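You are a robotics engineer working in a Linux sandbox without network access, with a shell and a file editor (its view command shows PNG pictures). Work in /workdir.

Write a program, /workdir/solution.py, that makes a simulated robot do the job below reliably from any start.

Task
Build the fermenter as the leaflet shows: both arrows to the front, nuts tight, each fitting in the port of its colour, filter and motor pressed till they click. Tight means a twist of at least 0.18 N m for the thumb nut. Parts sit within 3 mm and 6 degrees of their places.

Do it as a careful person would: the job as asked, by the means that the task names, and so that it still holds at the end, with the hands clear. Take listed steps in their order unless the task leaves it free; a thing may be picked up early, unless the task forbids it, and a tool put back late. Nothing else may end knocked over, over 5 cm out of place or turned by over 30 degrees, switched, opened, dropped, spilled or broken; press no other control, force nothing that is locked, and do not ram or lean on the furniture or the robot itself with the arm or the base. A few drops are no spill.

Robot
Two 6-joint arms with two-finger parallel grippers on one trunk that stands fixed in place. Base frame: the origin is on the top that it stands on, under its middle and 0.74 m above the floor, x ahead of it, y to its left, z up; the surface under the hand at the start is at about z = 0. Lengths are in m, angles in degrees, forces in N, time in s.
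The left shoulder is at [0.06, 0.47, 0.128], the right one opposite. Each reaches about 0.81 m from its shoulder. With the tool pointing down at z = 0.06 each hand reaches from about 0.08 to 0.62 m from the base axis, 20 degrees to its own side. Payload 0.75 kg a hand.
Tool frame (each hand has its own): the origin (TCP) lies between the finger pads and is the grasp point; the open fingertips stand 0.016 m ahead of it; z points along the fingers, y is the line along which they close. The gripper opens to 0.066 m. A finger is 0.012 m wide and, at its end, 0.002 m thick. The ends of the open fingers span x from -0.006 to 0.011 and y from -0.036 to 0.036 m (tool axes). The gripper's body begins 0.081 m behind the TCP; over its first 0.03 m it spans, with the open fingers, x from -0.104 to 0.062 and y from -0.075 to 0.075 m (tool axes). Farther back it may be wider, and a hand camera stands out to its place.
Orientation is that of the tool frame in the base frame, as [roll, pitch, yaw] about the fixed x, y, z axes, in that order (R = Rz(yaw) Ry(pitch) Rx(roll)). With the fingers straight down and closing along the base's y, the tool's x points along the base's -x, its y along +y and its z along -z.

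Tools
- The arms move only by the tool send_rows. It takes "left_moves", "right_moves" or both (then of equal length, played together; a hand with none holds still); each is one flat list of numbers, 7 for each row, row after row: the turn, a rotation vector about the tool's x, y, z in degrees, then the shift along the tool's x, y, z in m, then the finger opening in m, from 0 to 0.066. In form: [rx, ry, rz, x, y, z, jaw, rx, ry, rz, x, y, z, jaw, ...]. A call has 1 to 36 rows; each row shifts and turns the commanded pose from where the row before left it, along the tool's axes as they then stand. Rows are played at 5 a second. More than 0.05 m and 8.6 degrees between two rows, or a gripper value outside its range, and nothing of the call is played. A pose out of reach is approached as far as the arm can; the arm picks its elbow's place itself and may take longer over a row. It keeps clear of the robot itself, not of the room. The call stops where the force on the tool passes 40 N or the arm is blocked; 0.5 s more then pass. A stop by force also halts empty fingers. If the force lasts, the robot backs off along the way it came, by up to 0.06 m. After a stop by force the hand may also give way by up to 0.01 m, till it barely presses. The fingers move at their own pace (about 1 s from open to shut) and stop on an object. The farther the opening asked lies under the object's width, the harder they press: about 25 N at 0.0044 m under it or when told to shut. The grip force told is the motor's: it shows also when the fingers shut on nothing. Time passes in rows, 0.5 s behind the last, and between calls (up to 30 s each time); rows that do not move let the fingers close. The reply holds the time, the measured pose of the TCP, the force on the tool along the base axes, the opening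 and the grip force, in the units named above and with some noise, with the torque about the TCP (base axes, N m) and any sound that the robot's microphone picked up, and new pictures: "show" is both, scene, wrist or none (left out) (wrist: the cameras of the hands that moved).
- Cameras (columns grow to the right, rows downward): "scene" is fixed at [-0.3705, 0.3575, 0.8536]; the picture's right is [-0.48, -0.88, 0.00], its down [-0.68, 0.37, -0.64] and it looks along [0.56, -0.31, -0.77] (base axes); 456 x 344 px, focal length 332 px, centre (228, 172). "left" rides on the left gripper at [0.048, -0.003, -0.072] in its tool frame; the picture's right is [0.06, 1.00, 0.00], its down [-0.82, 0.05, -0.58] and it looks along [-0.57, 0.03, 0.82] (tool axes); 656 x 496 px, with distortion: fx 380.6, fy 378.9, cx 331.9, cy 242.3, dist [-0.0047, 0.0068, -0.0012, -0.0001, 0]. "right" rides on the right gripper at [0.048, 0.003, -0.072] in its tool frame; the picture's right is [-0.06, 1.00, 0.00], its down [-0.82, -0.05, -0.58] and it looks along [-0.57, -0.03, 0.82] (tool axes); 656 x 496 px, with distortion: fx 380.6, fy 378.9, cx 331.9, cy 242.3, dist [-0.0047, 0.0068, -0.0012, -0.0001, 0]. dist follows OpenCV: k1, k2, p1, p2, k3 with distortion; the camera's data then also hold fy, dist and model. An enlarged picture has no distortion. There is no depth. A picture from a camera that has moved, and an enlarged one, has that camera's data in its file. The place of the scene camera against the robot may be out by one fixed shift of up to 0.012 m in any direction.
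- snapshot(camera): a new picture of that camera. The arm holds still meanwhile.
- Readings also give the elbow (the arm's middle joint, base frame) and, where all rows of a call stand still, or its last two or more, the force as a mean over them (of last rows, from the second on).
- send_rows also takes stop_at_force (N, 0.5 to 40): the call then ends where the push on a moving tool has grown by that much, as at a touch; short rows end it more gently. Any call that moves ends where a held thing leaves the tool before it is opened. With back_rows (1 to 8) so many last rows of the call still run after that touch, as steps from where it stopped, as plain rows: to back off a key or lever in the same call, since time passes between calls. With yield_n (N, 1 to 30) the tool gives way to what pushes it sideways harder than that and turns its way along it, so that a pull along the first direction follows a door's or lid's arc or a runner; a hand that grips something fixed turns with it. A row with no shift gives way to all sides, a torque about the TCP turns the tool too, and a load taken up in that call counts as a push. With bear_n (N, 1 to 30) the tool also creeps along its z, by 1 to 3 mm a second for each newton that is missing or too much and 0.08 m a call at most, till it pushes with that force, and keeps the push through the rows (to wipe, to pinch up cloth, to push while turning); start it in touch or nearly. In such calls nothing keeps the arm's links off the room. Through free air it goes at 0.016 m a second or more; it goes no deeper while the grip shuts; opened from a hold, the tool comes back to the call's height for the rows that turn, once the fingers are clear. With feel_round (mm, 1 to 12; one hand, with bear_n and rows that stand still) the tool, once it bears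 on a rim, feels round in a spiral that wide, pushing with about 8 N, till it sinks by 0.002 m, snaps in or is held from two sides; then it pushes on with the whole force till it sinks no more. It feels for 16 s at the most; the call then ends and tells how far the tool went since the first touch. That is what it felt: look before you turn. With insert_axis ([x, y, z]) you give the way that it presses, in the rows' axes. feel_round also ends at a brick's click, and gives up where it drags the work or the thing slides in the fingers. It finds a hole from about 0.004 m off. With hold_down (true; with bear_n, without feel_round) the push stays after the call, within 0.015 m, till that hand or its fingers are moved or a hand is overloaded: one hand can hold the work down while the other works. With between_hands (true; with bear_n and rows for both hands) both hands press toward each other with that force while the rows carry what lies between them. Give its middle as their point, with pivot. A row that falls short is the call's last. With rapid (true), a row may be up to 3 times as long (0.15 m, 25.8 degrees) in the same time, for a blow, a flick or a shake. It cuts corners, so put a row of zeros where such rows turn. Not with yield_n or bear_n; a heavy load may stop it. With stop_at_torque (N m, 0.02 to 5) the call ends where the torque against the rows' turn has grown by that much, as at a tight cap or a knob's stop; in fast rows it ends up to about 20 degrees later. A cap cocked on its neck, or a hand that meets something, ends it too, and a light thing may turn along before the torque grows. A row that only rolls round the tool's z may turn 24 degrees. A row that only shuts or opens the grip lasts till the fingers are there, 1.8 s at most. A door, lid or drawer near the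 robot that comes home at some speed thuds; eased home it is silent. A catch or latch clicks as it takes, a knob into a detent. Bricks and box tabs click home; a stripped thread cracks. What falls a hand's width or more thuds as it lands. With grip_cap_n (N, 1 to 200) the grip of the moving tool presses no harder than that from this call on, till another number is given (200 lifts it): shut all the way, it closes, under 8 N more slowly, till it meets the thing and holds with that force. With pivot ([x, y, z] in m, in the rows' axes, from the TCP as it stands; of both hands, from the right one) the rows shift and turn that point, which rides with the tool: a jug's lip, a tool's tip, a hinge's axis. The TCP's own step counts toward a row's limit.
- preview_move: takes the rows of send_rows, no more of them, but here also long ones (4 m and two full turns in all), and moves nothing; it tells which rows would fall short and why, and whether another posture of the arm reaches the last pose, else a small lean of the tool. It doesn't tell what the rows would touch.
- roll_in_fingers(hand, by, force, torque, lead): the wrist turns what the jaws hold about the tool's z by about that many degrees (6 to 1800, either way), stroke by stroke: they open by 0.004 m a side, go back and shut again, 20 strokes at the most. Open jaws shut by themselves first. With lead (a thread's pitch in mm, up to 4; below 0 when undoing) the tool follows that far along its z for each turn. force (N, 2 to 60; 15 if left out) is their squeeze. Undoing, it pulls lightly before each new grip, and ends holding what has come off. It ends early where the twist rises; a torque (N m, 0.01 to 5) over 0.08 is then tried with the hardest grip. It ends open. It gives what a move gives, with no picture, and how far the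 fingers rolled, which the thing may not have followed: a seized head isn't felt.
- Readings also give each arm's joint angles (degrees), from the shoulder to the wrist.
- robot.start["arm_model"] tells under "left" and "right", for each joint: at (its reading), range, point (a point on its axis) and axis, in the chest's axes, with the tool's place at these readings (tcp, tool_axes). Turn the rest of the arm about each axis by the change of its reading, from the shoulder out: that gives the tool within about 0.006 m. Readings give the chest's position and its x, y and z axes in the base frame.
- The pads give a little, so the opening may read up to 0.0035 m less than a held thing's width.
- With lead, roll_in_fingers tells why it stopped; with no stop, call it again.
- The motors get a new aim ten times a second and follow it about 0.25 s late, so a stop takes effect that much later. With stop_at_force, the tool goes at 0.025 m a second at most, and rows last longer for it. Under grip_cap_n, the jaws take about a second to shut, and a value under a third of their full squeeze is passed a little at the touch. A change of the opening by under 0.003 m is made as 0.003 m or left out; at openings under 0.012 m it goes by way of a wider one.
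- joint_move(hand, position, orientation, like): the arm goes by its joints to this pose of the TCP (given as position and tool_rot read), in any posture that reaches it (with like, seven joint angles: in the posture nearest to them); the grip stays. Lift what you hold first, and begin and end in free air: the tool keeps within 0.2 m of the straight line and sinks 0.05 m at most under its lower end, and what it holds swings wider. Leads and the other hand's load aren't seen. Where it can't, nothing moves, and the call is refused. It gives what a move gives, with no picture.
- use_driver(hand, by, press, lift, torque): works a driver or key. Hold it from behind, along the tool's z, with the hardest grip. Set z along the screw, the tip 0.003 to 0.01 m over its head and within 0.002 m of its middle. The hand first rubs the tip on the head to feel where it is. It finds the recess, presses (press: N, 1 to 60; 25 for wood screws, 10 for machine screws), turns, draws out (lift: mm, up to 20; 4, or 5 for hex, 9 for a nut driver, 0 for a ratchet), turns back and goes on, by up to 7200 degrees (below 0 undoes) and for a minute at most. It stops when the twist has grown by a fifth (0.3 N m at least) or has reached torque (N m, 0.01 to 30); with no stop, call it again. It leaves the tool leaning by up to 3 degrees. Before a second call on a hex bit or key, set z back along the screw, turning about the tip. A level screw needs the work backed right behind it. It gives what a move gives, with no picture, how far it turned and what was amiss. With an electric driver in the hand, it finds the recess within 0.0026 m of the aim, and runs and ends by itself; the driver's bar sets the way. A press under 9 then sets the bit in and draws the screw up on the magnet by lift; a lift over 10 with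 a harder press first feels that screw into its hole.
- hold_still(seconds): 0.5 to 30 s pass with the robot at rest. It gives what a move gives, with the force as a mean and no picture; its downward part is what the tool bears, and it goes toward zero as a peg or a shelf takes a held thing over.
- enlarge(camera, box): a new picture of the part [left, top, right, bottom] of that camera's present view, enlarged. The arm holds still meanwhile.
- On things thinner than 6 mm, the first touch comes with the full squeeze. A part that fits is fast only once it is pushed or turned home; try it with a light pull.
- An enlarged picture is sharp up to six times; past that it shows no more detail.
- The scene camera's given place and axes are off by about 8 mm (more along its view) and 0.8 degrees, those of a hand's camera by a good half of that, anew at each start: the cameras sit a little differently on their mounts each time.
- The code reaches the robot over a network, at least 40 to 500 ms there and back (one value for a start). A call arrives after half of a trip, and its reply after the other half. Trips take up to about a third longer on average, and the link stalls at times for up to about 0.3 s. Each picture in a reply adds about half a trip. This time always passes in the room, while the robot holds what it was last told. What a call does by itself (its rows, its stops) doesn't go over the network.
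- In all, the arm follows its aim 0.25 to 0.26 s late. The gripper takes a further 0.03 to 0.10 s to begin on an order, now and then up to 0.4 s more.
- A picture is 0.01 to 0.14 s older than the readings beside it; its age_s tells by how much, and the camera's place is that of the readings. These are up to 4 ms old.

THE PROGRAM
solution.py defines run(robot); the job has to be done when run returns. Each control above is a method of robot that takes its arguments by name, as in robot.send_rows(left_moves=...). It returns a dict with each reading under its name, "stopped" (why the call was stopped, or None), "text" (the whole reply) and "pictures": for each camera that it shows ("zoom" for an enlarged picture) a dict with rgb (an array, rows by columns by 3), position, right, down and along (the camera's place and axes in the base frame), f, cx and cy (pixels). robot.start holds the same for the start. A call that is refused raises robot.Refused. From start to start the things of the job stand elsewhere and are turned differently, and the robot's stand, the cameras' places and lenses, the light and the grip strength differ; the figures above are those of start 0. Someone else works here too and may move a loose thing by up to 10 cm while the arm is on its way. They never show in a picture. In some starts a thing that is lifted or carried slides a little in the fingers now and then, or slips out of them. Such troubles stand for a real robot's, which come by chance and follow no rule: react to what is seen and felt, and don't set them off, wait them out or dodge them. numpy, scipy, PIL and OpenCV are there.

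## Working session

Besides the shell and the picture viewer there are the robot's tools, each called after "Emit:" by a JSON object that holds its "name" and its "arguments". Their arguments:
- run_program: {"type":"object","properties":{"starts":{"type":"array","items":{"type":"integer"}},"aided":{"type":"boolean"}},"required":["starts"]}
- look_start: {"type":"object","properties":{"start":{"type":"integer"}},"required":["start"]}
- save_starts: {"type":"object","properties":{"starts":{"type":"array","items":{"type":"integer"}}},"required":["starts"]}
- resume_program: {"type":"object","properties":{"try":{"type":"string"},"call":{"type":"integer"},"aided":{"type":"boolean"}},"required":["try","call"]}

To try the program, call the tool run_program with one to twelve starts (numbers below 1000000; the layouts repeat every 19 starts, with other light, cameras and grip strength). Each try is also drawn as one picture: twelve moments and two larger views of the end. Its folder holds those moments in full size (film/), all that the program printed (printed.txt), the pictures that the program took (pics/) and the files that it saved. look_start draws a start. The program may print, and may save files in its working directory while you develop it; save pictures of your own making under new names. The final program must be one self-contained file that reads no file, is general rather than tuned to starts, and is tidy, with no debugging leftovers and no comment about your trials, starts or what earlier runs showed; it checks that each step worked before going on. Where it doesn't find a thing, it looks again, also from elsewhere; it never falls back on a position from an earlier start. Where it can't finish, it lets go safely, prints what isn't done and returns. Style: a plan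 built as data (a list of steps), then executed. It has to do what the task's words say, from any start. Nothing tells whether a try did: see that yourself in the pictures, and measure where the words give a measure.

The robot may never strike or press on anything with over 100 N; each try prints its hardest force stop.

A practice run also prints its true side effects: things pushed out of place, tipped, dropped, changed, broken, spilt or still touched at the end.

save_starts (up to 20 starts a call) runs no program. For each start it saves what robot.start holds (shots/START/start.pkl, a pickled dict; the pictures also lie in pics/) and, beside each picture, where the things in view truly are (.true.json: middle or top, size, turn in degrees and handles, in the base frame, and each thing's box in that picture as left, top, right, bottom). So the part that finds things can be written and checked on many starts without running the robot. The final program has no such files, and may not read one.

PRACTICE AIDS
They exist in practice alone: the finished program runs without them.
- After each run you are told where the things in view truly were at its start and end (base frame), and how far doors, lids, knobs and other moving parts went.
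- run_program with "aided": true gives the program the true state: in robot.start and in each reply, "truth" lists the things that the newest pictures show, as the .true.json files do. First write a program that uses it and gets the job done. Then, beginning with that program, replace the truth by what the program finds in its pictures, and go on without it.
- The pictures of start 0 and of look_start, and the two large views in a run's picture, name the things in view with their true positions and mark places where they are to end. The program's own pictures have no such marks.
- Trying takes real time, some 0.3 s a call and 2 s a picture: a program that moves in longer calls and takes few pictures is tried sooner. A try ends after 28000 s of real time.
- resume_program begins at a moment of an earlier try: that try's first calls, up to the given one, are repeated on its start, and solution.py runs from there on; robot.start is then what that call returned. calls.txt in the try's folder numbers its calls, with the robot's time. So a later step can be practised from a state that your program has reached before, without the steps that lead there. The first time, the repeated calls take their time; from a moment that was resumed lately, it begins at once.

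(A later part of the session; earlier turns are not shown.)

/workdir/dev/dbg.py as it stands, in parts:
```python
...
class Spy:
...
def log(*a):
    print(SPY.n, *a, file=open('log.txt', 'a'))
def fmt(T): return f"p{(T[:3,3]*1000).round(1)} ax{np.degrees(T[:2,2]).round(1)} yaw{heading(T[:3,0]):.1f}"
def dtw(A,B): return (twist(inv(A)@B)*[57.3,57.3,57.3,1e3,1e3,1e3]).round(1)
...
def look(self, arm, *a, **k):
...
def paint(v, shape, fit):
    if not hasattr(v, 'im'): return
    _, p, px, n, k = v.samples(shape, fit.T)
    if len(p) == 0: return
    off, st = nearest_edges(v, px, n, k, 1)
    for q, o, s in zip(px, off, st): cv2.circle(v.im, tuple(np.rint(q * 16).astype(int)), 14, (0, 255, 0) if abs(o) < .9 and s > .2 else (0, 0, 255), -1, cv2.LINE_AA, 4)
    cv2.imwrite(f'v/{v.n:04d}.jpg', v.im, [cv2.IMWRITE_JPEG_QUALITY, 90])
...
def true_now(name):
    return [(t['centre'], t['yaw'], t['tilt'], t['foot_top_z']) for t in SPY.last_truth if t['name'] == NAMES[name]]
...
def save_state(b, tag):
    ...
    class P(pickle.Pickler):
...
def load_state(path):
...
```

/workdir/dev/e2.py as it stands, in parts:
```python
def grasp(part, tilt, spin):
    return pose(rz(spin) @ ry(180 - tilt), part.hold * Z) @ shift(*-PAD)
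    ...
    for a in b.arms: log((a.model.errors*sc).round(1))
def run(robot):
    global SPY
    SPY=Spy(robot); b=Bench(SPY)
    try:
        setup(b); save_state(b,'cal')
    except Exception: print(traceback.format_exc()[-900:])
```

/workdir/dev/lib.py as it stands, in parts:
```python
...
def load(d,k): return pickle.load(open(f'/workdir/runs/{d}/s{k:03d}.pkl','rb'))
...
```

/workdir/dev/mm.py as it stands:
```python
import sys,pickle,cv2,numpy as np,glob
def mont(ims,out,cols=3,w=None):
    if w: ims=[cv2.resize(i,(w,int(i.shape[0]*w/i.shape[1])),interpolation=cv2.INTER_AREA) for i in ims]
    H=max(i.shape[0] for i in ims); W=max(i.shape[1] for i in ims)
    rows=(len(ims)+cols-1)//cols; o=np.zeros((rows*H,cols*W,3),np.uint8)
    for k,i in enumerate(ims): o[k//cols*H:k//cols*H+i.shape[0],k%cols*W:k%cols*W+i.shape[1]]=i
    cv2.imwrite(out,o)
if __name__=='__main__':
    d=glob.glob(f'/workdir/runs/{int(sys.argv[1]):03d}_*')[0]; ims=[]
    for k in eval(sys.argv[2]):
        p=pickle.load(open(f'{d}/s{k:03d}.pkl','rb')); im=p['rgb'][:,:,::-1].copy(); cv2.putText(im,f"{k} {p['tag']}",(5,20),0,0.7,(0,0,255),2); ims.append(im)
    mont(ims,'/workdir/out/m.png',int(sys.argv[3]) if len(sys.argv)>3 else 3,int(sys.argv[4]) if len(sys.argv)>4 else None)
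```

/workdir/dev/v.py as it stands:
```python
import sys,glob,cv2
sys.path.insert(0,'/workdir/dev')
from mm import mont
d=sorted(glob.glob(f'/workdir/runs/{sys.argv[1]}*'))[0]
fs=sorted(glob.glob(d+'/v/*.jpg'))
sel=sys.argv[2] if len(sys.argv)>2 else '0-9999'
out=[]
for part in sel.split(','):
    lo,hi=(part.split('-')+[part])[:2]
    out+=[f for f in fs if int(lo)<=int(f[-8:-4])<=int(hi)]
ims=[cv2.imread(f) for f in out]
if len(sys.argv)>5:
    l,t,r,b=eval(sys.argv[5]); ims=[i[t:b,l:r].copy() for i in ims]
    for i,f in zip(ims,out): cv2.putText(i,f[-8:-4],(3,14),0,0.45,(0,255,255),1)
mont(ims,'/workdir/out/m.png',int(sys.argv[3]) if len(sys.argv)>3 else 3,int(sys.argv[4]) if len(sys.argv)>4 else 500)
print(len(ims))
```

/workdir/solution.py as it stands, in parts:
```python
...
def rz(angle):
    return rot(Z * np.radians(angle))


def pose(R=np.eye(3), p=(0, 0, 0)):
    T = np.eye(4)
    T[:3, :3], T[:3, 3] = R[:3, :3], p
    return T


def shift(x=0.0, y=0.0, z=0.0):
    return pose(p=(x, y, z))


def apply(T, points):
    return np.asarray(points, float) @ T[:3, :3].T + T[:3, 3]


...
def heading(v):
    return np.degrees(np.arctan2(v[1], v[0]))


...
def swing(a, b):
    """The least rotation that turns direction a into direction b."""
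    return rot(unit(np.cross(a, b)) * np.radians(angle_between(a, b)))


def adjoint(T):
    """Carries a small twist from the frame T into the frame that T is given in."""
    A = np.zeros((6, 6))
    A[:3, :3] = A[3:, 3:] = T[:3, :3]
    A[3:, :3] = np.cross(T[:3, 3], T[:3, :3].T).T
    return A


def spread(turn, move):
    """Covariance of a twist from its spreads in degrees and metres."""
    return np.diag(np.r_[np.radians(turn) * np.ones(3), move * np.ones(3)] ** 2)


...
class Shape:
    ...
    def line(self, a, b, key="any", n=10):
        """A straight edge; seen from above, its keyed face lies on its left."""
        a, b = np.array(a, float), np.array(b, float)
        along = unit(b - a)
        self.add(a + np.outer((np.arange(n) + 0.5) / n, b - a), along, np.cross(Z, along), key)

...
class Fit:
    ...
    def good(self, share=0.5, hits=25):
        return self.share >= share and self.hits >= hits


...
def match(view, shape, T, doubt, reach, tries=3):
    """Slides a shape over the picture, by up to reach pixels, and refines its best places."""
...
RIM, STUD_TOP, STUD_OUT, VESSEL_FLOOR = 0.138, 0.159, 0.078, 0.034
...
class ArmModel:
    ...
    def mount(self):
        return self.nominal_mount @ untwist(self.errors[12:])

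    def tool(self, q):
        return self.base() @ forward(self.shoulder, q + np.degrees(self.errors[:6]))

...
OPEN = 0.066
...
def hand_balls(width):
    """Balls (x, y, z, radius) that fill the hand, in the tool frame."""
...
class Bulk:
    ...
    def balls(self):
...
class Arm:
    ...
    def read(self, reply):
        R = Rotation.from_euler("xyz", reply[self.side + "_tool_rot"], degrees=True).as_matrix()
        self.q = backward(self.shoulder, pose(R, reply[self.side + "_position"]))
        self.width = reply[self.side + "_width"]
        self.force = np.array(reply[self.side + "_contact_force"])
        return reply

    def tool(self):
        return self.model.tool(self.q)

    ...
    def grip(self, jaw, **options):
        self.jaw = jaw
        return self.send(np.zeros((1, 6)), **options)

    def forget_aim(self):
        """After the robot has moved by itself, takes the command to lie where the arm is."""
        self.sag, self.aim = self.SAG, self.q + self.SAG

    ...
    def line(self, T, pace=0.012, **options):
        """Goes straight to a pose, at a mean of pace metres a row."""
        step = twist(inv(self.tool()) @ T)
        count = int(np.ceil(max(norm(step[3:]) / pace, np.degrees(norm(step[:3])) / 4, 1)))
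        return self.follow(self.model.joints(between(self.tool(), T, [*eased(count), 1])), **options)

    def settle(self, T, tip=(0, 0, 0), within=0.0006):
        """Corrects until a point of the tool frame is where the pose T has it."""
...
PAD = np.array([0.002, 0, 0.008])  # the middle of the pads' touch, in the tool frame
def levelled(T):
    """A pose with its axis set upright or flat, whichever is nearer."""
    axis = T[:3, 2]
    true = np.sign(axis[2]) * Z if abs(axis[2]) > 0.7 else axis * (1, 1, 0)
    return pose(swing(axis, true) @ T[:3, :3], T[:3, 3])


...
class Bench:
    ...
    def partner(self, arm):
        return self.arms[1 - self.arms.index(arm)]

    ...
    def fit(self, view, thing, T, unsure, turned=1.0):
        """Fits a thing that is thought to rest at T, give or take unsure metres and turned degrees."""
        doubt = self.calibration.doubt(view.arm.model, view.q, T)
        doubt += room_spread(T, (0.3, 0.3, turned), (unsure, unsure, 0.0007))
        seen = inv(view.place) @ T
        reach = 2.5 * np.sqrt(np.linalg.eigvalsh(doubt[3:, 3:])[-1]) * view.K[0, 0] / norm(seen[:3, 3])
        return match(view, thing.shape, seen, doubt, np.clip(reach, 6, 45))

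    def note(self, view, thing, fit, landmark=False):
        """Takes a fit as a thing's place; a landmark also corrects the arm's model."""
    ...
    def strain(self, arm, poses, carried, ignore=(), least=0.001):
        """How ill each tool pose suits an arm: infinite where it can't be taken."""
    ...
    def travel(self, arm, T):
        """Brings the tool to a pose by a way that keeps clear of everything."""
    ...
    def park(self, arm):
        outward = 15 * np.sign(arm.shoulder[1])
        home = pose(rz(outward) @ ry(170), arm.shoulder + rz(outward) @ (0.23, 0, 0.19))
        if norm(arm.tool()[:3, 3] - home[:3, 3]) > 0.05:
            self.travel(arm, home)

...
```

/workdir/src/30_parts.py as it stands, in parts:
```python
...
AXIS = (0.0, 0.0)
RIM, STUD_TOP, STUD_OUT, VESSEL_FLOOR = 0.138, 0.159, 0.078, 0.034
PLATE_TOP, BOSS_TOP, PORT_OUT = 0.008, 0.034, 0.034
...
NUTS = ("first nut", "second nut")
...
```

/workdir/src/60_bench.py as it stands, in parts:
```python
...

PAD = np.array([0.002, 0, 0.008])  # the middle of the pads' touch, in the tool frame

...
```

Emit:
{"name": "run_program", "arguments": {"starts": [14], "aided": true}}

```text
start 14: the program ran to its end; ended at 0 s after 1 calls; force stops 0; side effects: none; picture: runs/010_start14/film.png
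truly, at the start (base frame, m): stirrer shaft middle [0.218, 0.132, 0.073], turned 1.0 degrees; head plate middle [0.049, 0.161, 0.017], turned 16.0 degrees; acidity probe middle [0.351, -0.355, 0.082], turned -63.0 degrees; oxygen probe middle [0.326, -0.306, 0.082], turned -63.0 degrees; temperature probe middle [0.276, -0.332, 0.084], turned -63.0 degrees; air pipe middle [0.251, -0.283, 0.079], turned -63.0 degrees; condenser middle [0.301, -0.257, 0.131], turned -63.0 degrees; thumb nut middle [0.038, 0.314, 0.009], turned -43.0 degrees; thumb nut middle [0.27, 0.23, 0.009], turned 177.0 degrees; air filter middle [0.301, -0.381, 0.122], turned 117.0 degrees; stirrer motor middle [0.065, -0.276, 0.018], turned 156.0 degrees; probe holder middle [0.301, -0.319, 0.057], turned -63.0 degrees; reagent jar cap middle [0.548, 0.56, 0.098], turned -75.0 degrees; reagent jar middle [0.548, 0.56, 0.052], turned -75.0 degrees; leaflet middle [0.432, 0.197, 0.133], turned -90.0 degrees; fermenter stand middle [0.168, -0.05, 0.079], turned -90.0 degrees
truly, at the end (base frame, m): stirrer shaft middle [0.218, 0.132, 0.073], turned 1.0 degrees; head plate middle [0.049, 0.161, 0.017], turned 16.0 degrees; acidity probe middle [0.351, -0.355, 0.082], turned -63.0 degrees; oxygen probe middle [0.326, -0.306, 0.082], turned -63.0 degrees; temperature probe middle [0.276, -0.332, 0.084], turned -63.0 degrees; air pipe middle [0.251, -0.283, 0.079], turned -63.0 degrees; condenser middle [0.301, -0.257, 0.131], turned -63.0 degrees; thumb nut middle [0.038, 0.314, 0.009], turned -43.0 degrees; thumb nut middle [0.27, 0.23, 0.009], turned 177.0 degrees; air filter middle [0.301, -0.381, 0.122], turned 117.0 degrees; stirrer motor middle [0.065, -0.276, 0.018], turned 156.0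 degrees; probe holder middle [0.301, -0.319, 0.057], turned -63.0 degrees; reagent jar cap middle [0.548, 0.56, 0.098], turned -75.0 degrees; reagent jar middle [0.548, 0.56, 0.052], turned -75.0 degrees; leaflet middle [0.432, 0.197, 0.133], turned -90.0 degrees; fermenter stand middle [0.168, -0.05, 0.079], turned -90.0 degrees
Traceback (most recent call last):
  File "solution.py", line 1081, in run
    setup(b); save_state(b,'cal')
    ~~~~~^^^
  File "solution.py", line 1064, in setup
    v=b.look(a); f=b.learn_fingers(v); paint(v,finger_shape(a.width),f); log('fingers',f.hits,f.count)
  File "solution.py", line 1007, in look
    pickle.dump(dict(pic=p, place=v.place, q=v.q, width=arm.width, model=arm.model, things={n: t.T for n, t in self.things.items()},
    ~~~~~~~~~~~^^^^^^^^^^^^^^^^^^^^^^^^^^^^^^^^^^^^^^^^^^^^^^^^^^^^^^^^^^^^^^^^^^^^^^^^^^^^^^^^^^^^^^^^^^^^^^^^^^^^^^^^^^^^^^^^^^^^^
_pickle.PicklingError: Can't pickle <class '<run_path>.ArmModel'>: import of module '<run_path>' failed
```

```bash
cd /workdir && cat runs/010*/log.txt; python dev/v.py 010 0-999 4 420
```

```text
1cat: 'runs/010*/log.txt': No such file or directory
```

View /workdir/out/m.png

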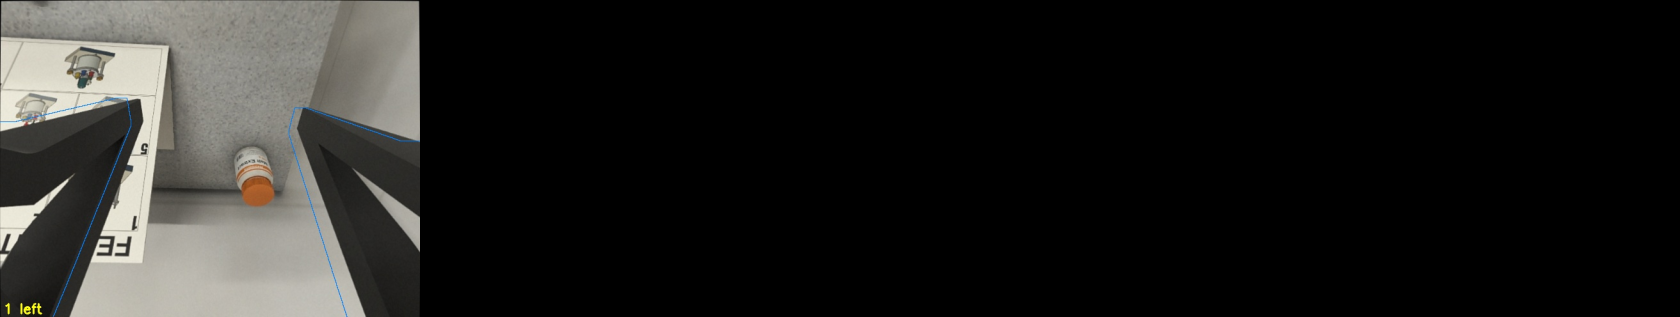

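```bash
cd /workdir && sed -i 's/model=arm.model, things/model=arm.model.__dict__, things/' dev/dbg.py && cat src/*.py dev/dbg.py dev/e2.py > solution.py; wc -l src/*
```

```text
   93 src/10_head.py
  210 src/20_fit.py
  139 src/30_parts.py
  140 src/40_kin.py
  118 src/45_room.py
   99 src/50_arm.py
  171 src/60_bench.py
  970 total
```

Emit:
{"name": "run_program", "arguments": {"starts": [14], "aided": true}}

```text
start 14: the program ran to its end; ended at 49 s after 20 calls; force stops 0; side effects: none; picture: runs/011_start14/film.png
truly, at the start (base frame, m): stirrer shaft middle [0.218, 0.132, 0.073], turned 1.0 degrees; head plate middle [0.049, 0.161, 0.017], turned 16.0 degrees; acidity probe middle [0.351, -0.355, 0.082], turned -63.0 degrees; oxygen probe middle [0.326, -0.306, 0.082], turned -63.0 degrees; temperature probe middle [0.276, -0.332, 0.084], turned -63.0 degrees; air pipe middle [0.251, -0.283, 0.079], turned -63.0 degrees; condenser middle [0.301, -0.257, 0.131], turned -63.0 degrees; thumb nut middle [0.038, 0.314, 0.009], turned -43.0 degrees; thumb nut middle [0.27, 0.23, 0.009], turned 177.0 degrees; air filter middle [0.301, -0.381, 0.122], turned 117.0 degrees; stirrer motor middle [0.065, -0.276, 0.018], turned 156.0 degrees; probe holder middle [0.301, -0.319, 0.057], turned -63.0 degrees; reagent jar cap middle [0.548, 0.56, 0.098], turned -75.0 degrees; reagent jar middle [0.548, 0.56, 0.052], turned -75.0 degrees; leaflet middle [0.432, 0.197, 0.133], turned -90.0 degrees; fermenter stand middle [0.168, -0.05, 0.079], turned -90.0 degrees
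truly, at the end (base frame, m): stirrer shaft middle [0.218, 0.132, 0.073], turned 1.0 degrees; head plate middle [0.049, 0.161, 0.017], turned 16.0 degrees; acidity probe middle [0.351, -0.355, 0.082], turned -63.0 degrees; air pipe middle [0.251, -0.283, 0.079], turned -63.0 degrees; condenser middle [0.301, -0.257, 0.131], turned -63.0 degrees; thumb nut middle [0.038, 0.314, 0.009], turned -43.0 degrees; thumb nut middle [0.27, 0.23, 0.009], turned 177.0 degrees; stirrer motor middle [0.065, -0.276, 0.018], turned 156.0 degrees; fermenter stand middle [0.168, -0.05, 0.079], turned -90.0 degrees; probe holder middle [0.301, -0.319, 0.057], turned -63.0 degrees; leaflet middle [0.432, 0.197, 0.133], turned -90.0 degrees; glass slide carton middle [0.548, -0.63, 0.014], turned -83.0 degrees
```

```bash
cd /workdir && cat runs/011*/log.txt; python dev/v.py 011 3-999 4 420
```

```text
1 fingers 106 124
2 fingers 109 124
5   fit holder 380/444 p[ 304.  -316.     1.6] ax[-0.7 -0.5] yaw-63.6 d [3.  3.  1.6] [([0.301, -0.319, 0.057], -63.0, 0, [0.0, 0.113])]
5    -> p[ 298.4 -320.2    0. ] ax[-0. -0.] yaw-63.6
7   fit holder 396/451 p[ 298.8 -323.    -0.5] ax[0.1 0.7] yaw-63.5 d [ 0.4 -2.8 -0.5] [([0.301, -0.319, 0.057], -63.0, 0, [0.0, 0.113])]
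7    -> p[ 297.1 -320.6    0.1] ax[-0. -0.] yaw-63.5
9   fit stand 236/332 p[164.9 -49.9   0.2] ax[ 0.2 -0.1] yaw-90.4 d [-3.1  0.1  0.2] [([0.168, -0.05, 0.079], -90.0, 0, [0.0, 0.159])]
9    -> p[165.4 -50.3   0. ] ax[0. 0.] yaw-90.4
11   fit stand 265/310 p[165.8 -51.3  -0.4] ax[-0.2  0.4] yaw-90.3 d [ 0.4 -0.9 -0.4] [([0.168, -0.05, 0.079], -90.0, 0, [0.0, 0.159])]
11    -> p[164.8 -49.9  -0.2] ax[-0.  0.] yaw-89.9
14   fit stand 253/331 p[165.6 -39.1   2. ] ax[ 1.4 -0.9] yaw-89.5 d [ 0.8 10.8  2.2] [([0.168, -0.05, 0.079], -90.0, 0, [0.0, 0.159])]
14    -> p[169.6 -49.2   0. ] ax[-0. -0.] yaw-90.2
16   fit stand 256/289 p[169.6 -48.5  -0.8] ax[-0.2 -0. ] yaw-90.5 d [-0.   0.7 -0.9] [([0.168, -0.05, 0.079], -90.0, 0, [0.0, 0.159])]
16    -> p[168.6 -49.2  -0.1] ax[-0.  0.] yaw-90.2
18   fit plate 407/409 p[ 48.9 160.8   0.9] ax[ 0.  -0.1] yaw15.5 d [-0.1 -0.2  0.9] [([0.049, 0.161, 0.017], 16.0, 0, [0.0, 0.034])]
18    -> p[ 49.1 161.2   0.1] ax[-0.  0.] yaw15.5
20   fit plate 428/432 p[ 49.3 161.1   0.1] ax[0.  0.1] yaw15.5 d [ 0.2 -0.   0. ] [([0.049, 0.161, 0.017], 16.0, 0, [0.0, 0.034])]
20    -> p[ 49.1 161.2   0.1] ax[-0.  0.] yaw15.5
20 [-0.4  0.1  0.3  0.8 -1.5  0.2  0.1 -0.3 -0.  -2.9 -0.8 -0.9  0.1 -0.   0.1 -4.4  2.3 -5.8]
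20 [-0.1  0.   0.1  0.2  0.9 -0.5  0.1 -0.  -0.   2.9  0.8 -0.  -0.2 -0.4 -0.3  1.7 -5.2 -3.6]
20 STATE cal
8
```

View /workdir/out/m.png

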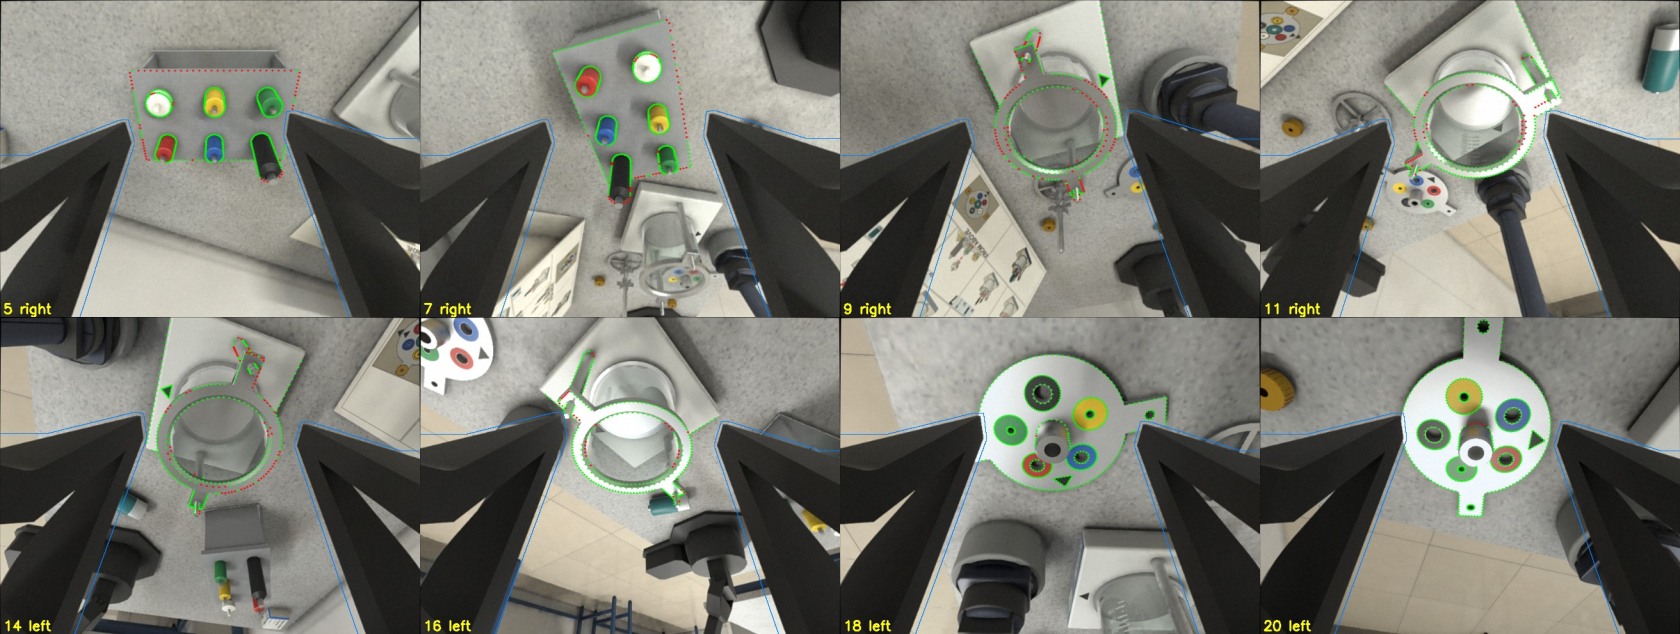

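```bash
cd /workdir && python - <<'E'
s=open('dev/e2.py').read()
s=s[:s.index('def run(robot)')]
s+='''
def plan(b,part,goal,lift,stroke,tilts,keyed=False,arms=None,hosts=()):
    best=(np.inf,); spins=np.arange(0,360,10); w=2*part.radius
    for arm in arms or b.arms:
        for tilt in tilts:
            G=np.array([grasp(part,tilt,s) for s in spins]); H=hand_balls(w+0.01)
            pick=b.strain(arm,part.T@G,H,[part])+b.strain(arm,shift(z=lift)@part.T@G,H,[part])
            put=b.strain(arm,goal@G,hand_balls(w+0.006),[part])+b.strain(arm,shift(z=stroke+0.015)@goal@G,H,[part])
            c=pick[:,None]+1.5*put[None]+(tilt/15)**2
            if keyed: c=np.where(np.eye(len(spins))>0,c,np.inf)
            i,j=np.unravel_index(np.argmin(c),c.shape)
            if c[i,j]<best[0]: best=(c[i,j],arm,G[i],G[j],tilt,spins[i],spins[j])
    log('plan',part.name,round(best[0],2),best[1].side,best[4:]); return best[1:4]
def in_hand(b,v,arm,turn=3,move=0.002):
    part,G=arm.load; M=arm.model.mount()
    A=adjoint(inv(G)@shift(*PAD))
    f=match(v,part.shape,inv(M)@G,A@spread(np.array([turn/2,turn,turn/2]),np.array([move,move/2,move]))@A.T,8)
    paint(v,part.shape,f); N=M@f.T
    log('  hand',part.name,f'{f.hits}/{f.count}',dtw(shift(*PAD),N@inv(G)@shift(*PAD)),fmt(v.place@f.T),true_now(part.name))
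    if f.good(0.5): arm.load=(part,N)
    v.screens.append((part.shape,inv(M)@arm.load[1]))
def pick(b,arm,part,G,lift,jaw=0.0,gap=0.02):
    b.park(b.partner(arm)); arm.jaw=OPEN
    top=part.bulk.balls()[:,2].max()-part.hold
    b.travel(arm,shift(z=top+0.035)@part.T@G); v=b.look(arm)
    f=b.fit(v,part,part.T,0.004,1 if part.name=='plate' else 0.01)
    if f.good(0.55): b.note(v,part,f)
    T=part.T@G; arm.jaw=2*part.radius+gap
    arm.line(shift(z=top+0.012)@T); arm.settle(shift(z=top+0.012)@T,PAD,0.0012); arm.line(T,0.006); arm.settle(T,PAD)
    arm.grip(jaw); log('closed',arm.width)
    arm.load=(part,inv(arm.tool())@part.T); part.T=None
    arm.line(shift(z=lift)@arm.tool(),0.007); log('lifted',arm.width)
    in_hand(b,b.look(arm),arm)
def tool_for(arm,P,keyed):
    G=arm.load[1]
    if keyed: return P@inv(G)
    now=arm.tool()@G
    return pose(swing(now[:3,2],P[:3,2])@now[:3,:3],P[:3,3])@inv(G)
def where(arm,P,tipz=0):
    D=inv(P)@arm.tool()@arm.load[1]; return f'tip{((apply(D,tipz*Z)-tipz*Z)*1000).round(1)} ax{np.degrees(D[:2,2]).round(1)} yaw{heading(D[:3,0]):.1f} F{arm.force} w{arm.width}'
def hover(b,arm,G2,host,seat,stroke,tipz=0,keyed=False,heights=(0.012,0.004)):
    b.travel(arm,shift(z=stroke+0.015)@host.T@seat@G2)
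    for h in heights:
        T=tool_for(arm,shift(z=stroke+h)@host.T@seat,keyed); arm.line(T); arm.settle(T,apply(arm.load[1],tipz*Z),0.001)
        v=b.look(arm); in_hand(b,v,arm,1.5,0.001)
        f=b.fit(v,host,host.T,0.001,0.3)
        if f.good(0.65,80): b.note(v,host,f)
    T=tool_for(arm,shift(z=stroke+h)@host.T@seat,keyed); arm.settle(T,apply(arm.load[1],tipz*Z)); log('hover',where(arm,host.T@seat,tipz))
def lower(b,arm,host,seat,hs,tipz=0,keyed=False):
    T=tool_for(arm,host.T@seat,keyed)
    for h in hs:
        r=arm.line(shift(z=h)@T,0.005,free=False); log(f'low {h*1000:.0f}',where(arm,host.T@seat,tipz),r['stopped'])
def release(b,arm,up=0.05,gap=0.012):
    part,G=arm.load; part.T=levelled(arm.tool()@G); arm.load=None
    arm.grip(min(OPEN,2*part.radius+gap)); arm.line(shift(z=up)@arm.tool(),0.008)
    arm.grip(OPEN); v=b.look(arm); f=b.fit(v,part,part.T,0.002)
    return v,f
def guard(f):
    def run(robot):
        global SPY
        SPY=Spy(robot)
        try: f()
        except Exception: log(traceback.format_exc()[-1200:]); print('EXC')
    return run
'''
open('dev/e2.py','w').write(s)
E
cat > dev/e3.py <<'E'
@guard
def run():
    b=load_state('/workdir/runs/011_start14/state_cal.pkl'); SPY.n=20; th=b.things
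    stand=th['stand']; seat=shift(z=VESSEL_FLOOR); stroke=RIM-VESSEL_FLOOR
    arm,G,G2=plan(b,th['shaft'],stand.T@seat,0.04,stroke,(0,5,10,15,20,25,30))
    pick(b,arm,th['shaft'],G,0.04)
    hover(b,arm,G2,stand,seat,stroke)
    lower(b,arm,stand,seat,(stroke-0.01,0.06,0.015,0.005,0,-0.005))
    release(b,arm); save_state(b,'shaft')
    seat=shift(z=RIM); stroke=0.042
    arm,G,G2=plan(b,th['plate'],stand.T@seat,0.04,stroke,(0,5,10,15,20,25,30),True)
    pick(b,arm,th['plate'],G,0.04)
    hover(b,arm,G2,stand,seat,stroke,0,True); save_state(b,'plh')
    lower(b,arm,stand,seat,(0.035,0.025,0.015,0.005,0,-0.005),0,True)
    release(b,arm); save_state(b,'plate')
E
cat src/*.py dev/dbg.py dev/e2.py dev/e3.py > solution.py
```

```text
(no output)
```

Emit:
{"name": "resume_program", "arguments": {"try": "011_start14", "call": 20, "aided": true}}

```text
start 14: the program ran to its end; ended at 167 s after 75 calls; force stops 0; side effects: none; picture: runs/012_start14/film.png
truly, at the start (base frame, m): stirrer shaft middle [0.218, 0.132, 0.073], turned 1.0 degrees; head plate middle [0.049, 0.161, 0.017], turned 16.0 degrees; acidity probe middle [0.351, -0.355, 0.082], turned -63.0 degrees; oxygen probe middle [0.326, -0.306, 0.082], turned -63.0 degrees; temperature probe middle [0.276, -0.332, 0.084], turned -63.0 degrees; air pipe middle [0.251, -0.283, 0.079], turned -63.0 degrees; condenser middle [0.301, -0.257, 0.131], turned -63.0 degrees; thumb nut middle [0.038, 0.314, 0.009], turned -43.0 degrees; thumb nut middle [0.27, 0.23, 0.009], turned 177.0 degrees; air filter middle [0.301, -0.381, 0.122], turned 117.0 degrees; stirrer motor middle [0.065, -0.276, 0.018], turned 156.0 degrees; probe holder middle [0.301, -0.319, 0.057], turned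 -63.0 degrees; reagent jar cap middle [0.548, 0.56, 0.098], turned -75.0 degrees; reagent jar middle [0.548, 0.56, 0.052], turned -75.0 degrees; leaflet middle [0.432, 0.197, 0.133], turned -90.0 degrees; fermenter stand middle [0.168, -0.05, 0.079], turned -90.0 degrees
truly, at the end (base frame, m): stirrer shaft middle [0.169, -0.051, 0.109], turned -21.0 degrees; head plate middle [0.169, -0.049, 0.155], turned -90.0 degrees; acidity probe middle [0.351, -0.355, 0.082], turned -63.0 degrees; temperature probe middle [0.276, -0.332, 0.084], turned -63.0 degrees; air pipe middle [0.251, -0.283, 0.079], turned -63.0 degrees; condenser middle [0.301, -0.257, 0.131], turned -63.0 degrees; thumb nut middle [0.038, 0.314, 0.009], turned -43.0 degrees; thumb nut middle [0.27, 0.23, 0.009], turned 177.0 degrees; air filter middle [0.301, -0.381, 0.122], turned 117.0 degrees; stirrer motor middle [0.065, -0.276, 0.018], turned 156.0 degrees; fermenter stand middle [0.168, -0.05, 0.079], turned -90.0 degrees; probe holder middle [0.301, -0.319, 0.057], turned -63.0 degrees; leaflet middle [0.432, 0.197, 0.133], turned -90.0 degrees; glass slide carton middle [0.548, -0.63, 0.014], turned -83.0 degrees
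```

```bash
cd /workdir && cat runs/012*/log.txt; python dev/v.py 012 3-999 4 420
```

```text
20 plan shaft 5.21 left (20, np.int64(300), np.int64(10))
22   fit shaft 39/52 p[217.9 132.7  -0.1] ax[ 0.  -0.2] yaw1.0 d [-0.1  0.7 -0.1] [([0.218, 0.132, 0.073], 1.0, 0, [0.0, 0.146])]
30 closed 0.0092
31 lifted 0.0092
32   hand shaft 46/58 [-0.   0.2  0.  -1.1 -0.5  0.1] p[217.4 135.   36. ] ax[ 0.3 -0.9] yaw1.4 [([0.218, 0.134, 0.109], 1.0, 1, [0.036, 0.183])]
37   hand shaft 53/57 [-0.   0.1  0.  -0.1 -0.   0.1] p[168.1 -48.5 148.8] ax[ 0.2 -0.3] yaw-20.7 [([0.168, -0.05, 0.221], -21.0, 0, [0.148, 0.295])]
37   fit stand 40/70 p[168.2 -49.2  -0.1] ax[0.1 0. ] yaw-90.0 d [-0.3 -0.   0.1] [([0.168, -0.05, 0.079], -90.0, 0, [0.0, 0.159])]
41   hand shaft 53/57 [ 0.   0.  -0.  -0.1 -0.   0.1] p[167.7 -49.1 143. ] ax[-0.2  0.1] yaw-20.7 [([0.167, -0.05, 0.216], -21.0, 1, [0.142, 0.289])]
41   fit stand 43/77 p[168.1 -49.3   0. ] ax[ 0.1 -0. ] yaw-90.0 d [-0.5 -0.1  0.1] [([0.168, -0.05, 0.079], -90.0, 0, [0.0, 0.159])]
48 hover tip[  0.8   0.7 109.7] ax[-0.3 -0.3] yaw69.8 F[  4.3 -15.2   6.4] w0.0092
49 low 94 tip[ 1.1 -1.1 88.9] ax[0.1 0.1] yaw69.7 F[  5.2 -19.9   6.1] w0.0092 None
50 low 60 tip[-0.1 -1.2 55.1] ax[0.6 0.2] yaw69.6 F[  3.9 -18.3   4.1] w0.0092 None
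51 low 15 tip[-0.8 -0.4 10.9] ax[0.5 0.2] yaw69.8 F[  4.  -17.4   1.4] w0.0092 None
52 low 5 tip[0.8 0.2 3.9] ax[0.1 0. ] yaw69.9 F[  3.6 -14.1   1.8] w0.0092 None
53 low 0 tip[2.  0.3 2.7] ax[-0.4 -0.1] yaw69.9 F[  3.  -12.2   5.6] w0.0092 None
54 low -5 tip[5.  0.2 2.5] ax[-1.3 -0.1] yaw69.9 F[ 1.  -5.1 12.1] w0.0092 None
58   fit shaft 37/51 p[168.4 -49.8  36.5] ax[ 0.1 -0.2] yaw-20.3 d [-0.3  4.4  0.1] [([0.169, -0.051, 0.109], -21.0, 0, [0.036, 0.182])]
58 STATE shaft
58 plan plate 5.54 left (10, np.int64(0), np.int64(0))
60   fit plate 339/358 p[ 48.8 160.5   0.8] ax[ 0.2 -0. ] yaw15.6 d [-0.3 -0.7  0.7] [([0.049, 0.161, 0.017], 16.0, 0, [0.0, 0.034])]
67 closed 0.0255
68 lifted 0.0255
69   hand plate 194/236 [-0.1  0.4 -0.1  0.3 -0.   0.1] p[ 49.8 164.1  34.2] ax[ 0.1 -0.7] yaw15.8 [([0.05, 0.165, 0.051], 16.0, 1, [0.032, 0.069])]
75   hand plate 200/237 [-0.  -0.   0.  -0.  -0.1  0.1] p[169.2 -48.8 189.9] ax[ 0.1 -1. ] yaw-90.0 [([0.169, -0.05, 0.207], -90.0, 1, [0.188, 0.225])]
75   fit stand 0/0 p[168.6 -49.2  -0.1] ax[-0.  0.] yaw-90.2 d [ 0.  0. -0.] [([0.168, -0.05, 0.079], -90.0, 0, [0.0, 0.159])]
78   hand plate 195/237 [ 0. -0.  0.  0.  0.  0.] p[167.7 -49.2 183.4] ax[-0.   0.2] yaw-90.2 [([0.168, -0.05, 0.2], -90.0, 0, [0.182, 0.217])]
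78   fit stand 0/0 p[168.6 -49.2  -0.1] ax[ 0. -0.] yaw-90.2 d [0. 0. 0.] [([0.168, -0.05, 0.079], -90.0, 0, [0.0, 0.159])]
85 hover tip[-0.5  0.4 47.2] ax[-0.4 -0. ] yaw0.1 F[ -1.4   7.4 -10.2] w0.0255
85 STATE plh
86 low 35 tip[ 0.3  0.2 41.4] ax[-0.3 -0. ] yaw0.2 F[-0.5  1.3 -3.5] w0.0255 None
87 low 25 tip[ 1.5 -0.3 26.5] ax[-0.1  0.1] yaw0.3 F[  6.3 -22.4   1.6] w0.0255 None
88 low 15 tip[ 0.6 -0.4 16.8] ax[-0.1  0.1] yaw0.2 F[  5.  -22.4   2.7] w0.0255 None
89 low 5 tip[ 1.  -0.1  5.9] ax[-0.2  0.1] yaw0.0 F[  4.7 -21.1   1.1] w0.0255 None
90 low 0 tip[0.9 0.3 4.2] ax[-0.1  0. ] yaw0.0 F[  4.3 -16.7  -0.2] w0.0255 None
91 low -5 tip[0.8 0.2 0.9] ax[-0.2 -0.1] yaw0.1 F[  4.8 -19.1   2.4] w0.0255 None
95   fit plate 306/329 p[168.6 -48.8 138.5] ax[-0. -0.] yaw-90.1 d [-0.1  1.2 -0.3] [([0.169, -0.049, 0.155], -90.0, 0, [0.138, 0.172])]
95 STATE plate
10
```

View /workdir/out/m.png

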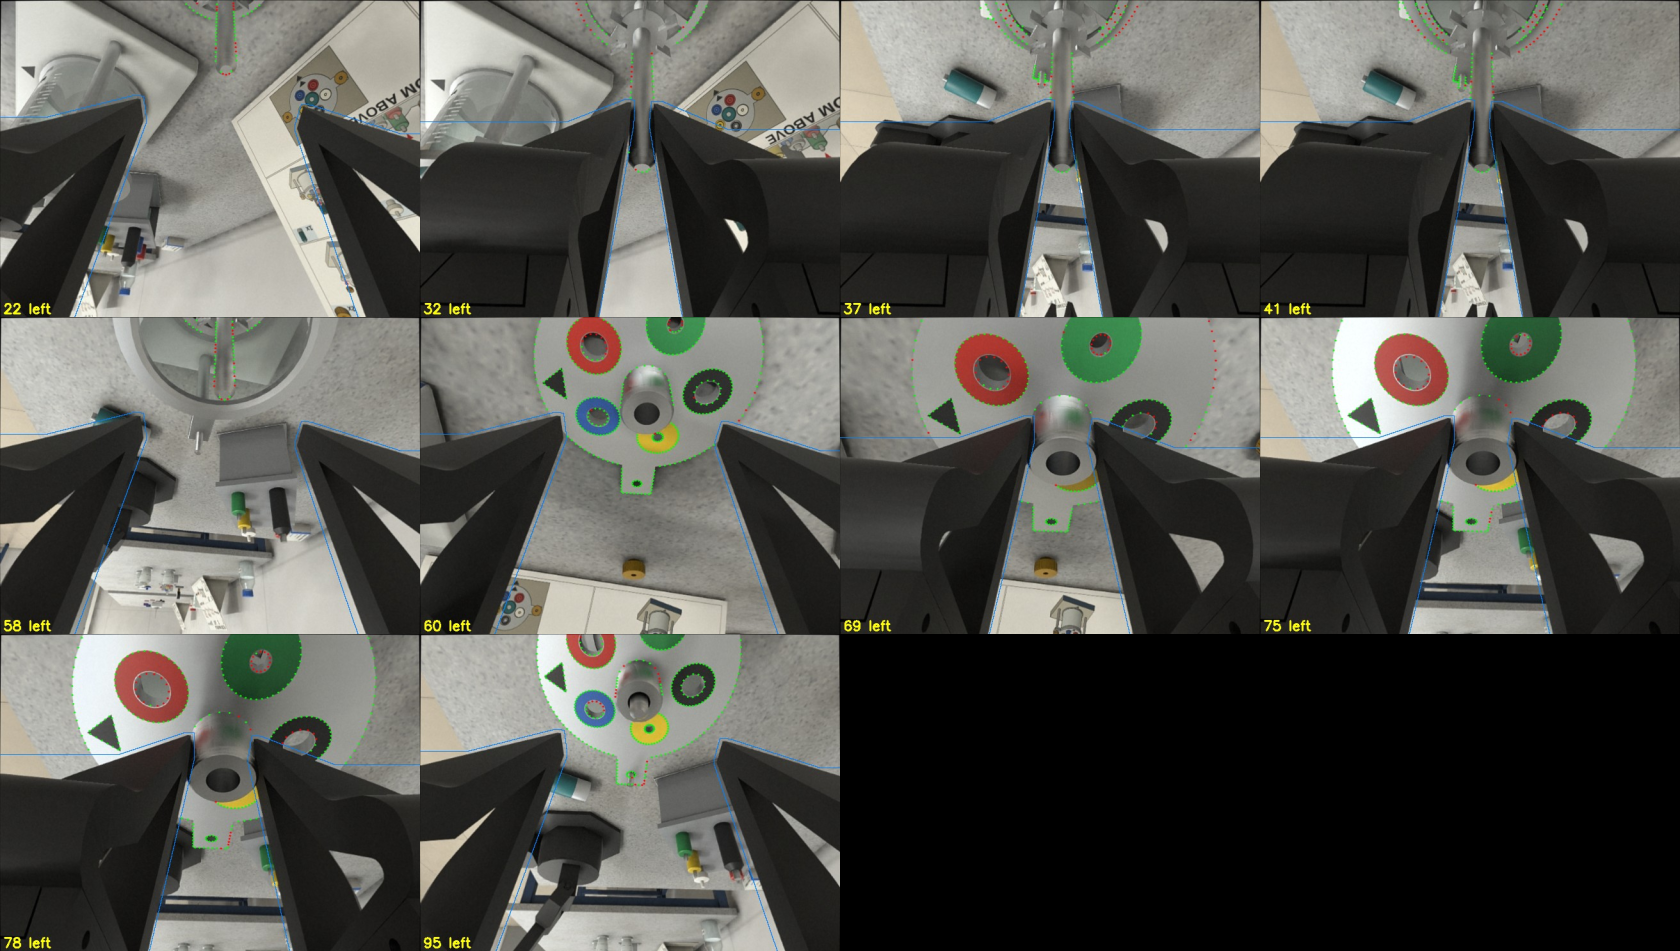

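```bash
cd /workdir && sed -i 's/0.138, 0.159, 0.078, 0.034/0.138, 0.159, 0.078, 0.036/' src/30_parts.py && sed -i 's/PAD = np.array(\[0.002, 0, 0.008\])/PAD = np.array([0, 0, 0.008])/' src/60_bench.py && cat > dev/e3.py <<'E'
@guard
def run():
    b=load_state('/workdir/runs/012_start14/state_plate.pkl'); SPY.n=95; th=b.things
    plate=th['plate']; plate.T=pose(rz(-90.1),(0.1686,-0.0488,0.138)); th['shaft'].T=plate.T@shift(z=VESSEL_FLOOR-RIM)
    nut=max((th[n] for n in NUTS),key=lambda t:t.T[0,3])
    seat=shift(-STUD_OUT,0,PLATE_TOP); stroke=0.013
    arm,G,G2=plan(b,nut,plate.T@seat,0.04,stroke,(0,))
    pick(b,arm,nut,G,0.04)
    hover(b,arm,G2,plate,seat,stroke); save_state(b,'nh')
    lower(b,arm,plate,seat,(0.013,0.009,0.005,0.0))
    in_hand(b,b.look(arm),arm); save_state(b,'nl')
    for k in range(4):
        r=arm.read(SPY.roll_in_fingers(hand=arm.side,by=1080,force=15,torque=0.3,lead=1.0))
        log(where(arm,plate.T@seat),r['stopped'],r['time_s'])
        in_hand(b,b.look(arm),arm)
        if r['stopped']: break
    arm.forget_aim()
    release(b,arm); save_state(b,'nut')
E
cat src/*.py dev/dbg.py dev/e2.py dev/e3.py > solution.py
```

```text
(no output)
```

Emit:
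{"name": "resume_program", "arguments": {"try": "012_start14", "call": 95, "aided": true}}

```text
start 14: the program ran to its end; ended at 254 s after 30 calls; force stops 0; side effects: none; picture: runs/013_start14/film.png
truly, at the start (base frame, m): stirrer shaft middle [0.218, 0.132, 0.073], turned 1.0 degrees; head plate middle [0.049, 0.161, 0.017], turned 16.0 degrees; acidity probe middle [0.351, -0.355, 0.082], turned -63.0 degrees; oxygen probe middle [0.326, -0.306, 0.082], turned -63.0 degrees; temperature probe middle [0.276, -0.332, 0.084], turned -63.0 degrees; air pipe middle [0.251, -0.283, 0.079], turned -63.0 degrees; condenser middle [0.301, -0.257, 0.131], turned -63.0 degrees; thumb nut middle [0.038, 0.314, 0.009], turned -43.0 degrees; thumb nut middle [0.27, 0.23, 0.009], turned 177.0 degrees; air filter middle [0.301, -0.381, 0.122], turned 117.0 degrees; stirrer motor middle [0.065, -0.276, 0.018], turned 156.0 degrees; probe holder middle [0.301, -0.319, 0.057], turned -63.0 degrees; reagent jar cap middle [0.548, 0.56, 0.098], turned -75.0 degrees; reagent jar middle [0.548, 0.56, 0.052], turned -75.0 degrees; leaflet middle [0.432, 0.197, 0.133], turned -90.0 degrees; fermenter stand middle [0.168, -0.05, 0.079], turned -90.0 degrees
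truly, at the end (base frame, m): stirrer shaft middle [0.169, -0.051, 0.109], turned -22.0 degrees; head plate middle [0.168, -0.05, 0.155], turned -91.0 degrees; acidity probe middle [0.351, -0.355, 0.082], turned -63.0 degrees; air pipe middle [0.251, -0.283, 0.079], turned -63.0 degrees; condenser middle [0.301, -0.257, 0.131], turned -63.0 degrees; thumb nut middle [0.038, 0.314, 0.009], turned -43.0 degrees; thumb nut middle [0.168, 0.028, 0.16], turned -102.0 degrees; stirrer motor middle [0.065, -0.276, 0.018], turned 156.0 degrees; fermenter stand middle [0.168, -0.05, 0.079], turned -90.0 degrees; probe holder middle [0.301, -0.319, 0.057], turned -63.0 degrees; leaflet middle [0.432, 0.197, 0.133], turned -90.0 degrees; glass slide carton middle [0.548, -0.63, 0.014], turned -83.0 degrees
```

```bash
cd /workdir && cat runs/013*/log.txt; grep roll_in runs/013*/calls.log; python dev/v.py 013 3-999 4 420
```

```text
95 plan second nut 5.71 left (0, np.int64(310), np.int64(10))
97   fit second nut 70/82 p[269.7 229.4  -0.2] ax[ 0. -0.] yaw-0.0 d [-0.3 -0.6 -0.2] [([0.038, 0.314, 0.009], -43.0, 0, [0.0, 0.017]), ([0.27, 0.23, 0.009], 177.0, 0, [0.0, 0.017])]
105 closed 0.026
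106 lifted 0.026
107   hand second nut 47/57 [ 0.   0.9 -0.  -0.6  0.3  0.7] p[267.9 231.2  36.9] ax[ 0.8 -1.2] yaw0.1 [([0.038, 0.314, 0.009], -43.0, 0, [0.0, 0.017]), ([0.268, 0.231, 0.046], 177.0, 0, [0.038, 0.055])]
111   hand second nut 41/57 [ 0.   0.3 -0.  -0.   0.   0.1] p[168.3  28.7 170.2] ax[ 0.  -0.3] yaw-30.0 [([0.038, 0.314, 0.009], -43.0, 0, [0.0, 0.017]), ([0.168, 0.028, 0.178], 147.0, 1, [0.17, 0.187])]
111   fit plate 140/166 p[168.2 -49.3 138.6] ax[-0.  -0.1] yaw-90.6 d [-0.4 -0.5  0.6] [([0.168, -0.05, 0.155], -91.0, 0, [0.138, 0.172])]
114   hand second nut 41/57 [ 0.  -0.  -0.  -0.1 -0.   0.1] p[169.1  28.6 163.8] ax[ 0.1 -0.1] yaw-30.0 [([0.038, 0.314, 0.009], -43.0, 0, [0.0, 0.017]), ([0.169, 0.028, 0.172], 147.0, 1, [0.163, 0.181])]
114   fit plate 156/176 p[168.1 -49.6 138.5] ax[ 0.  -0.2] yaw-90.6 d [-0.1 -0.2 -0.1] [([0.168, -0.05, 0.155], -91.0, 0, [0.138, 0.172])]
114 hover tip[-0.   0.3 17.5] ax[0.  0.1] yaw60.6 F[-0.5  2.  -1. ] w0.026
114 STATE nh
115 low 13 tip[ 0.4  0.6 14.8] ax[-0.2  0. ] yaw60.6 F[ 1.  -4.5  4. ] w0.026 None
116 low 9 tip[ 0.1 -0.2 11.8] ax[-0.1  0. ] yaw60.5 F[ 1.3 -6.9 11.2] w0.026 None
117 low 5 tip[ 0.1 -0.9  7.2] ax[-0.1  0.1] yaw60.5 F[ 1.3 -4.   5.2] w0.026 None
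118 low 0 tip[-0.1 -0.8  5.8] ax[-0.4 -0. ] yaw60.4 F[ 2.1 -5.8 10.7] w0.026 None
119   hand second nut 51/57 [ 0.3  1.4 -0.  -0.1  0.  -0.1] p[167.8  28.8 152.3] ax[ 0.6 -1. ] yaw-30.2 [([0.038, 0.314, 0.009], -43.0, 0, [0.0, 0.017]), ([0.168, 0.028, 0.16], 146.0, 0, [0.152, 0.169])]
119 STATE nl
120 tip[ 0.1 -1.1  4.5] ax[-3.1 -2. ] yaw-89.5 F[-0.2  0.4  0.5] w0.026 the arm has no room for the strokes 247.9
121   hand second nut 47/55 [-0.1 -2.   0.   1.5 -0.1 -0.6] p[168.7  28.  151.6] ax[-0.7  1.5] yaw179.9 [([0.038, 0.314, 0.009], -43.0, 0, [0.0, 0.017]), ([0.168, 0.028, 0.16], -102.0, 0, [0.151, 0.168])]
125   fit second nut 72/82 p[168.8  28.5 151.8] ax[-0.1  0. ] yaw179.9 d [0.4 0.9 0.2] [([0.038, 0.314, 0.009], -43.0, 0, [0.0, 0.017]), ([0.168, 0.028, 0.16], -102.0, 0, [0.151, 0.168])]
125 STATE nut
120 roll_in_fingers {'hand': 'left', 'by': 1080, 'force': 15, 'torque': 0.3, 'lead': 1.0} {'position': [0.17, 0.0336, 0.1747], 'tool_rot': [178.8, 0.2, -49.3], 'contact_force': [-0.2, 0.4, 0.5], 'torque': [0.03, -0.09, 0.05], 'width': 0.026, 'grasp_force': 15.3} the arm has no room for the strokes ['fingers rolled: 243.0', 'strokes: 7', 'stopped: the arm has no room for the strokes']
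7
```

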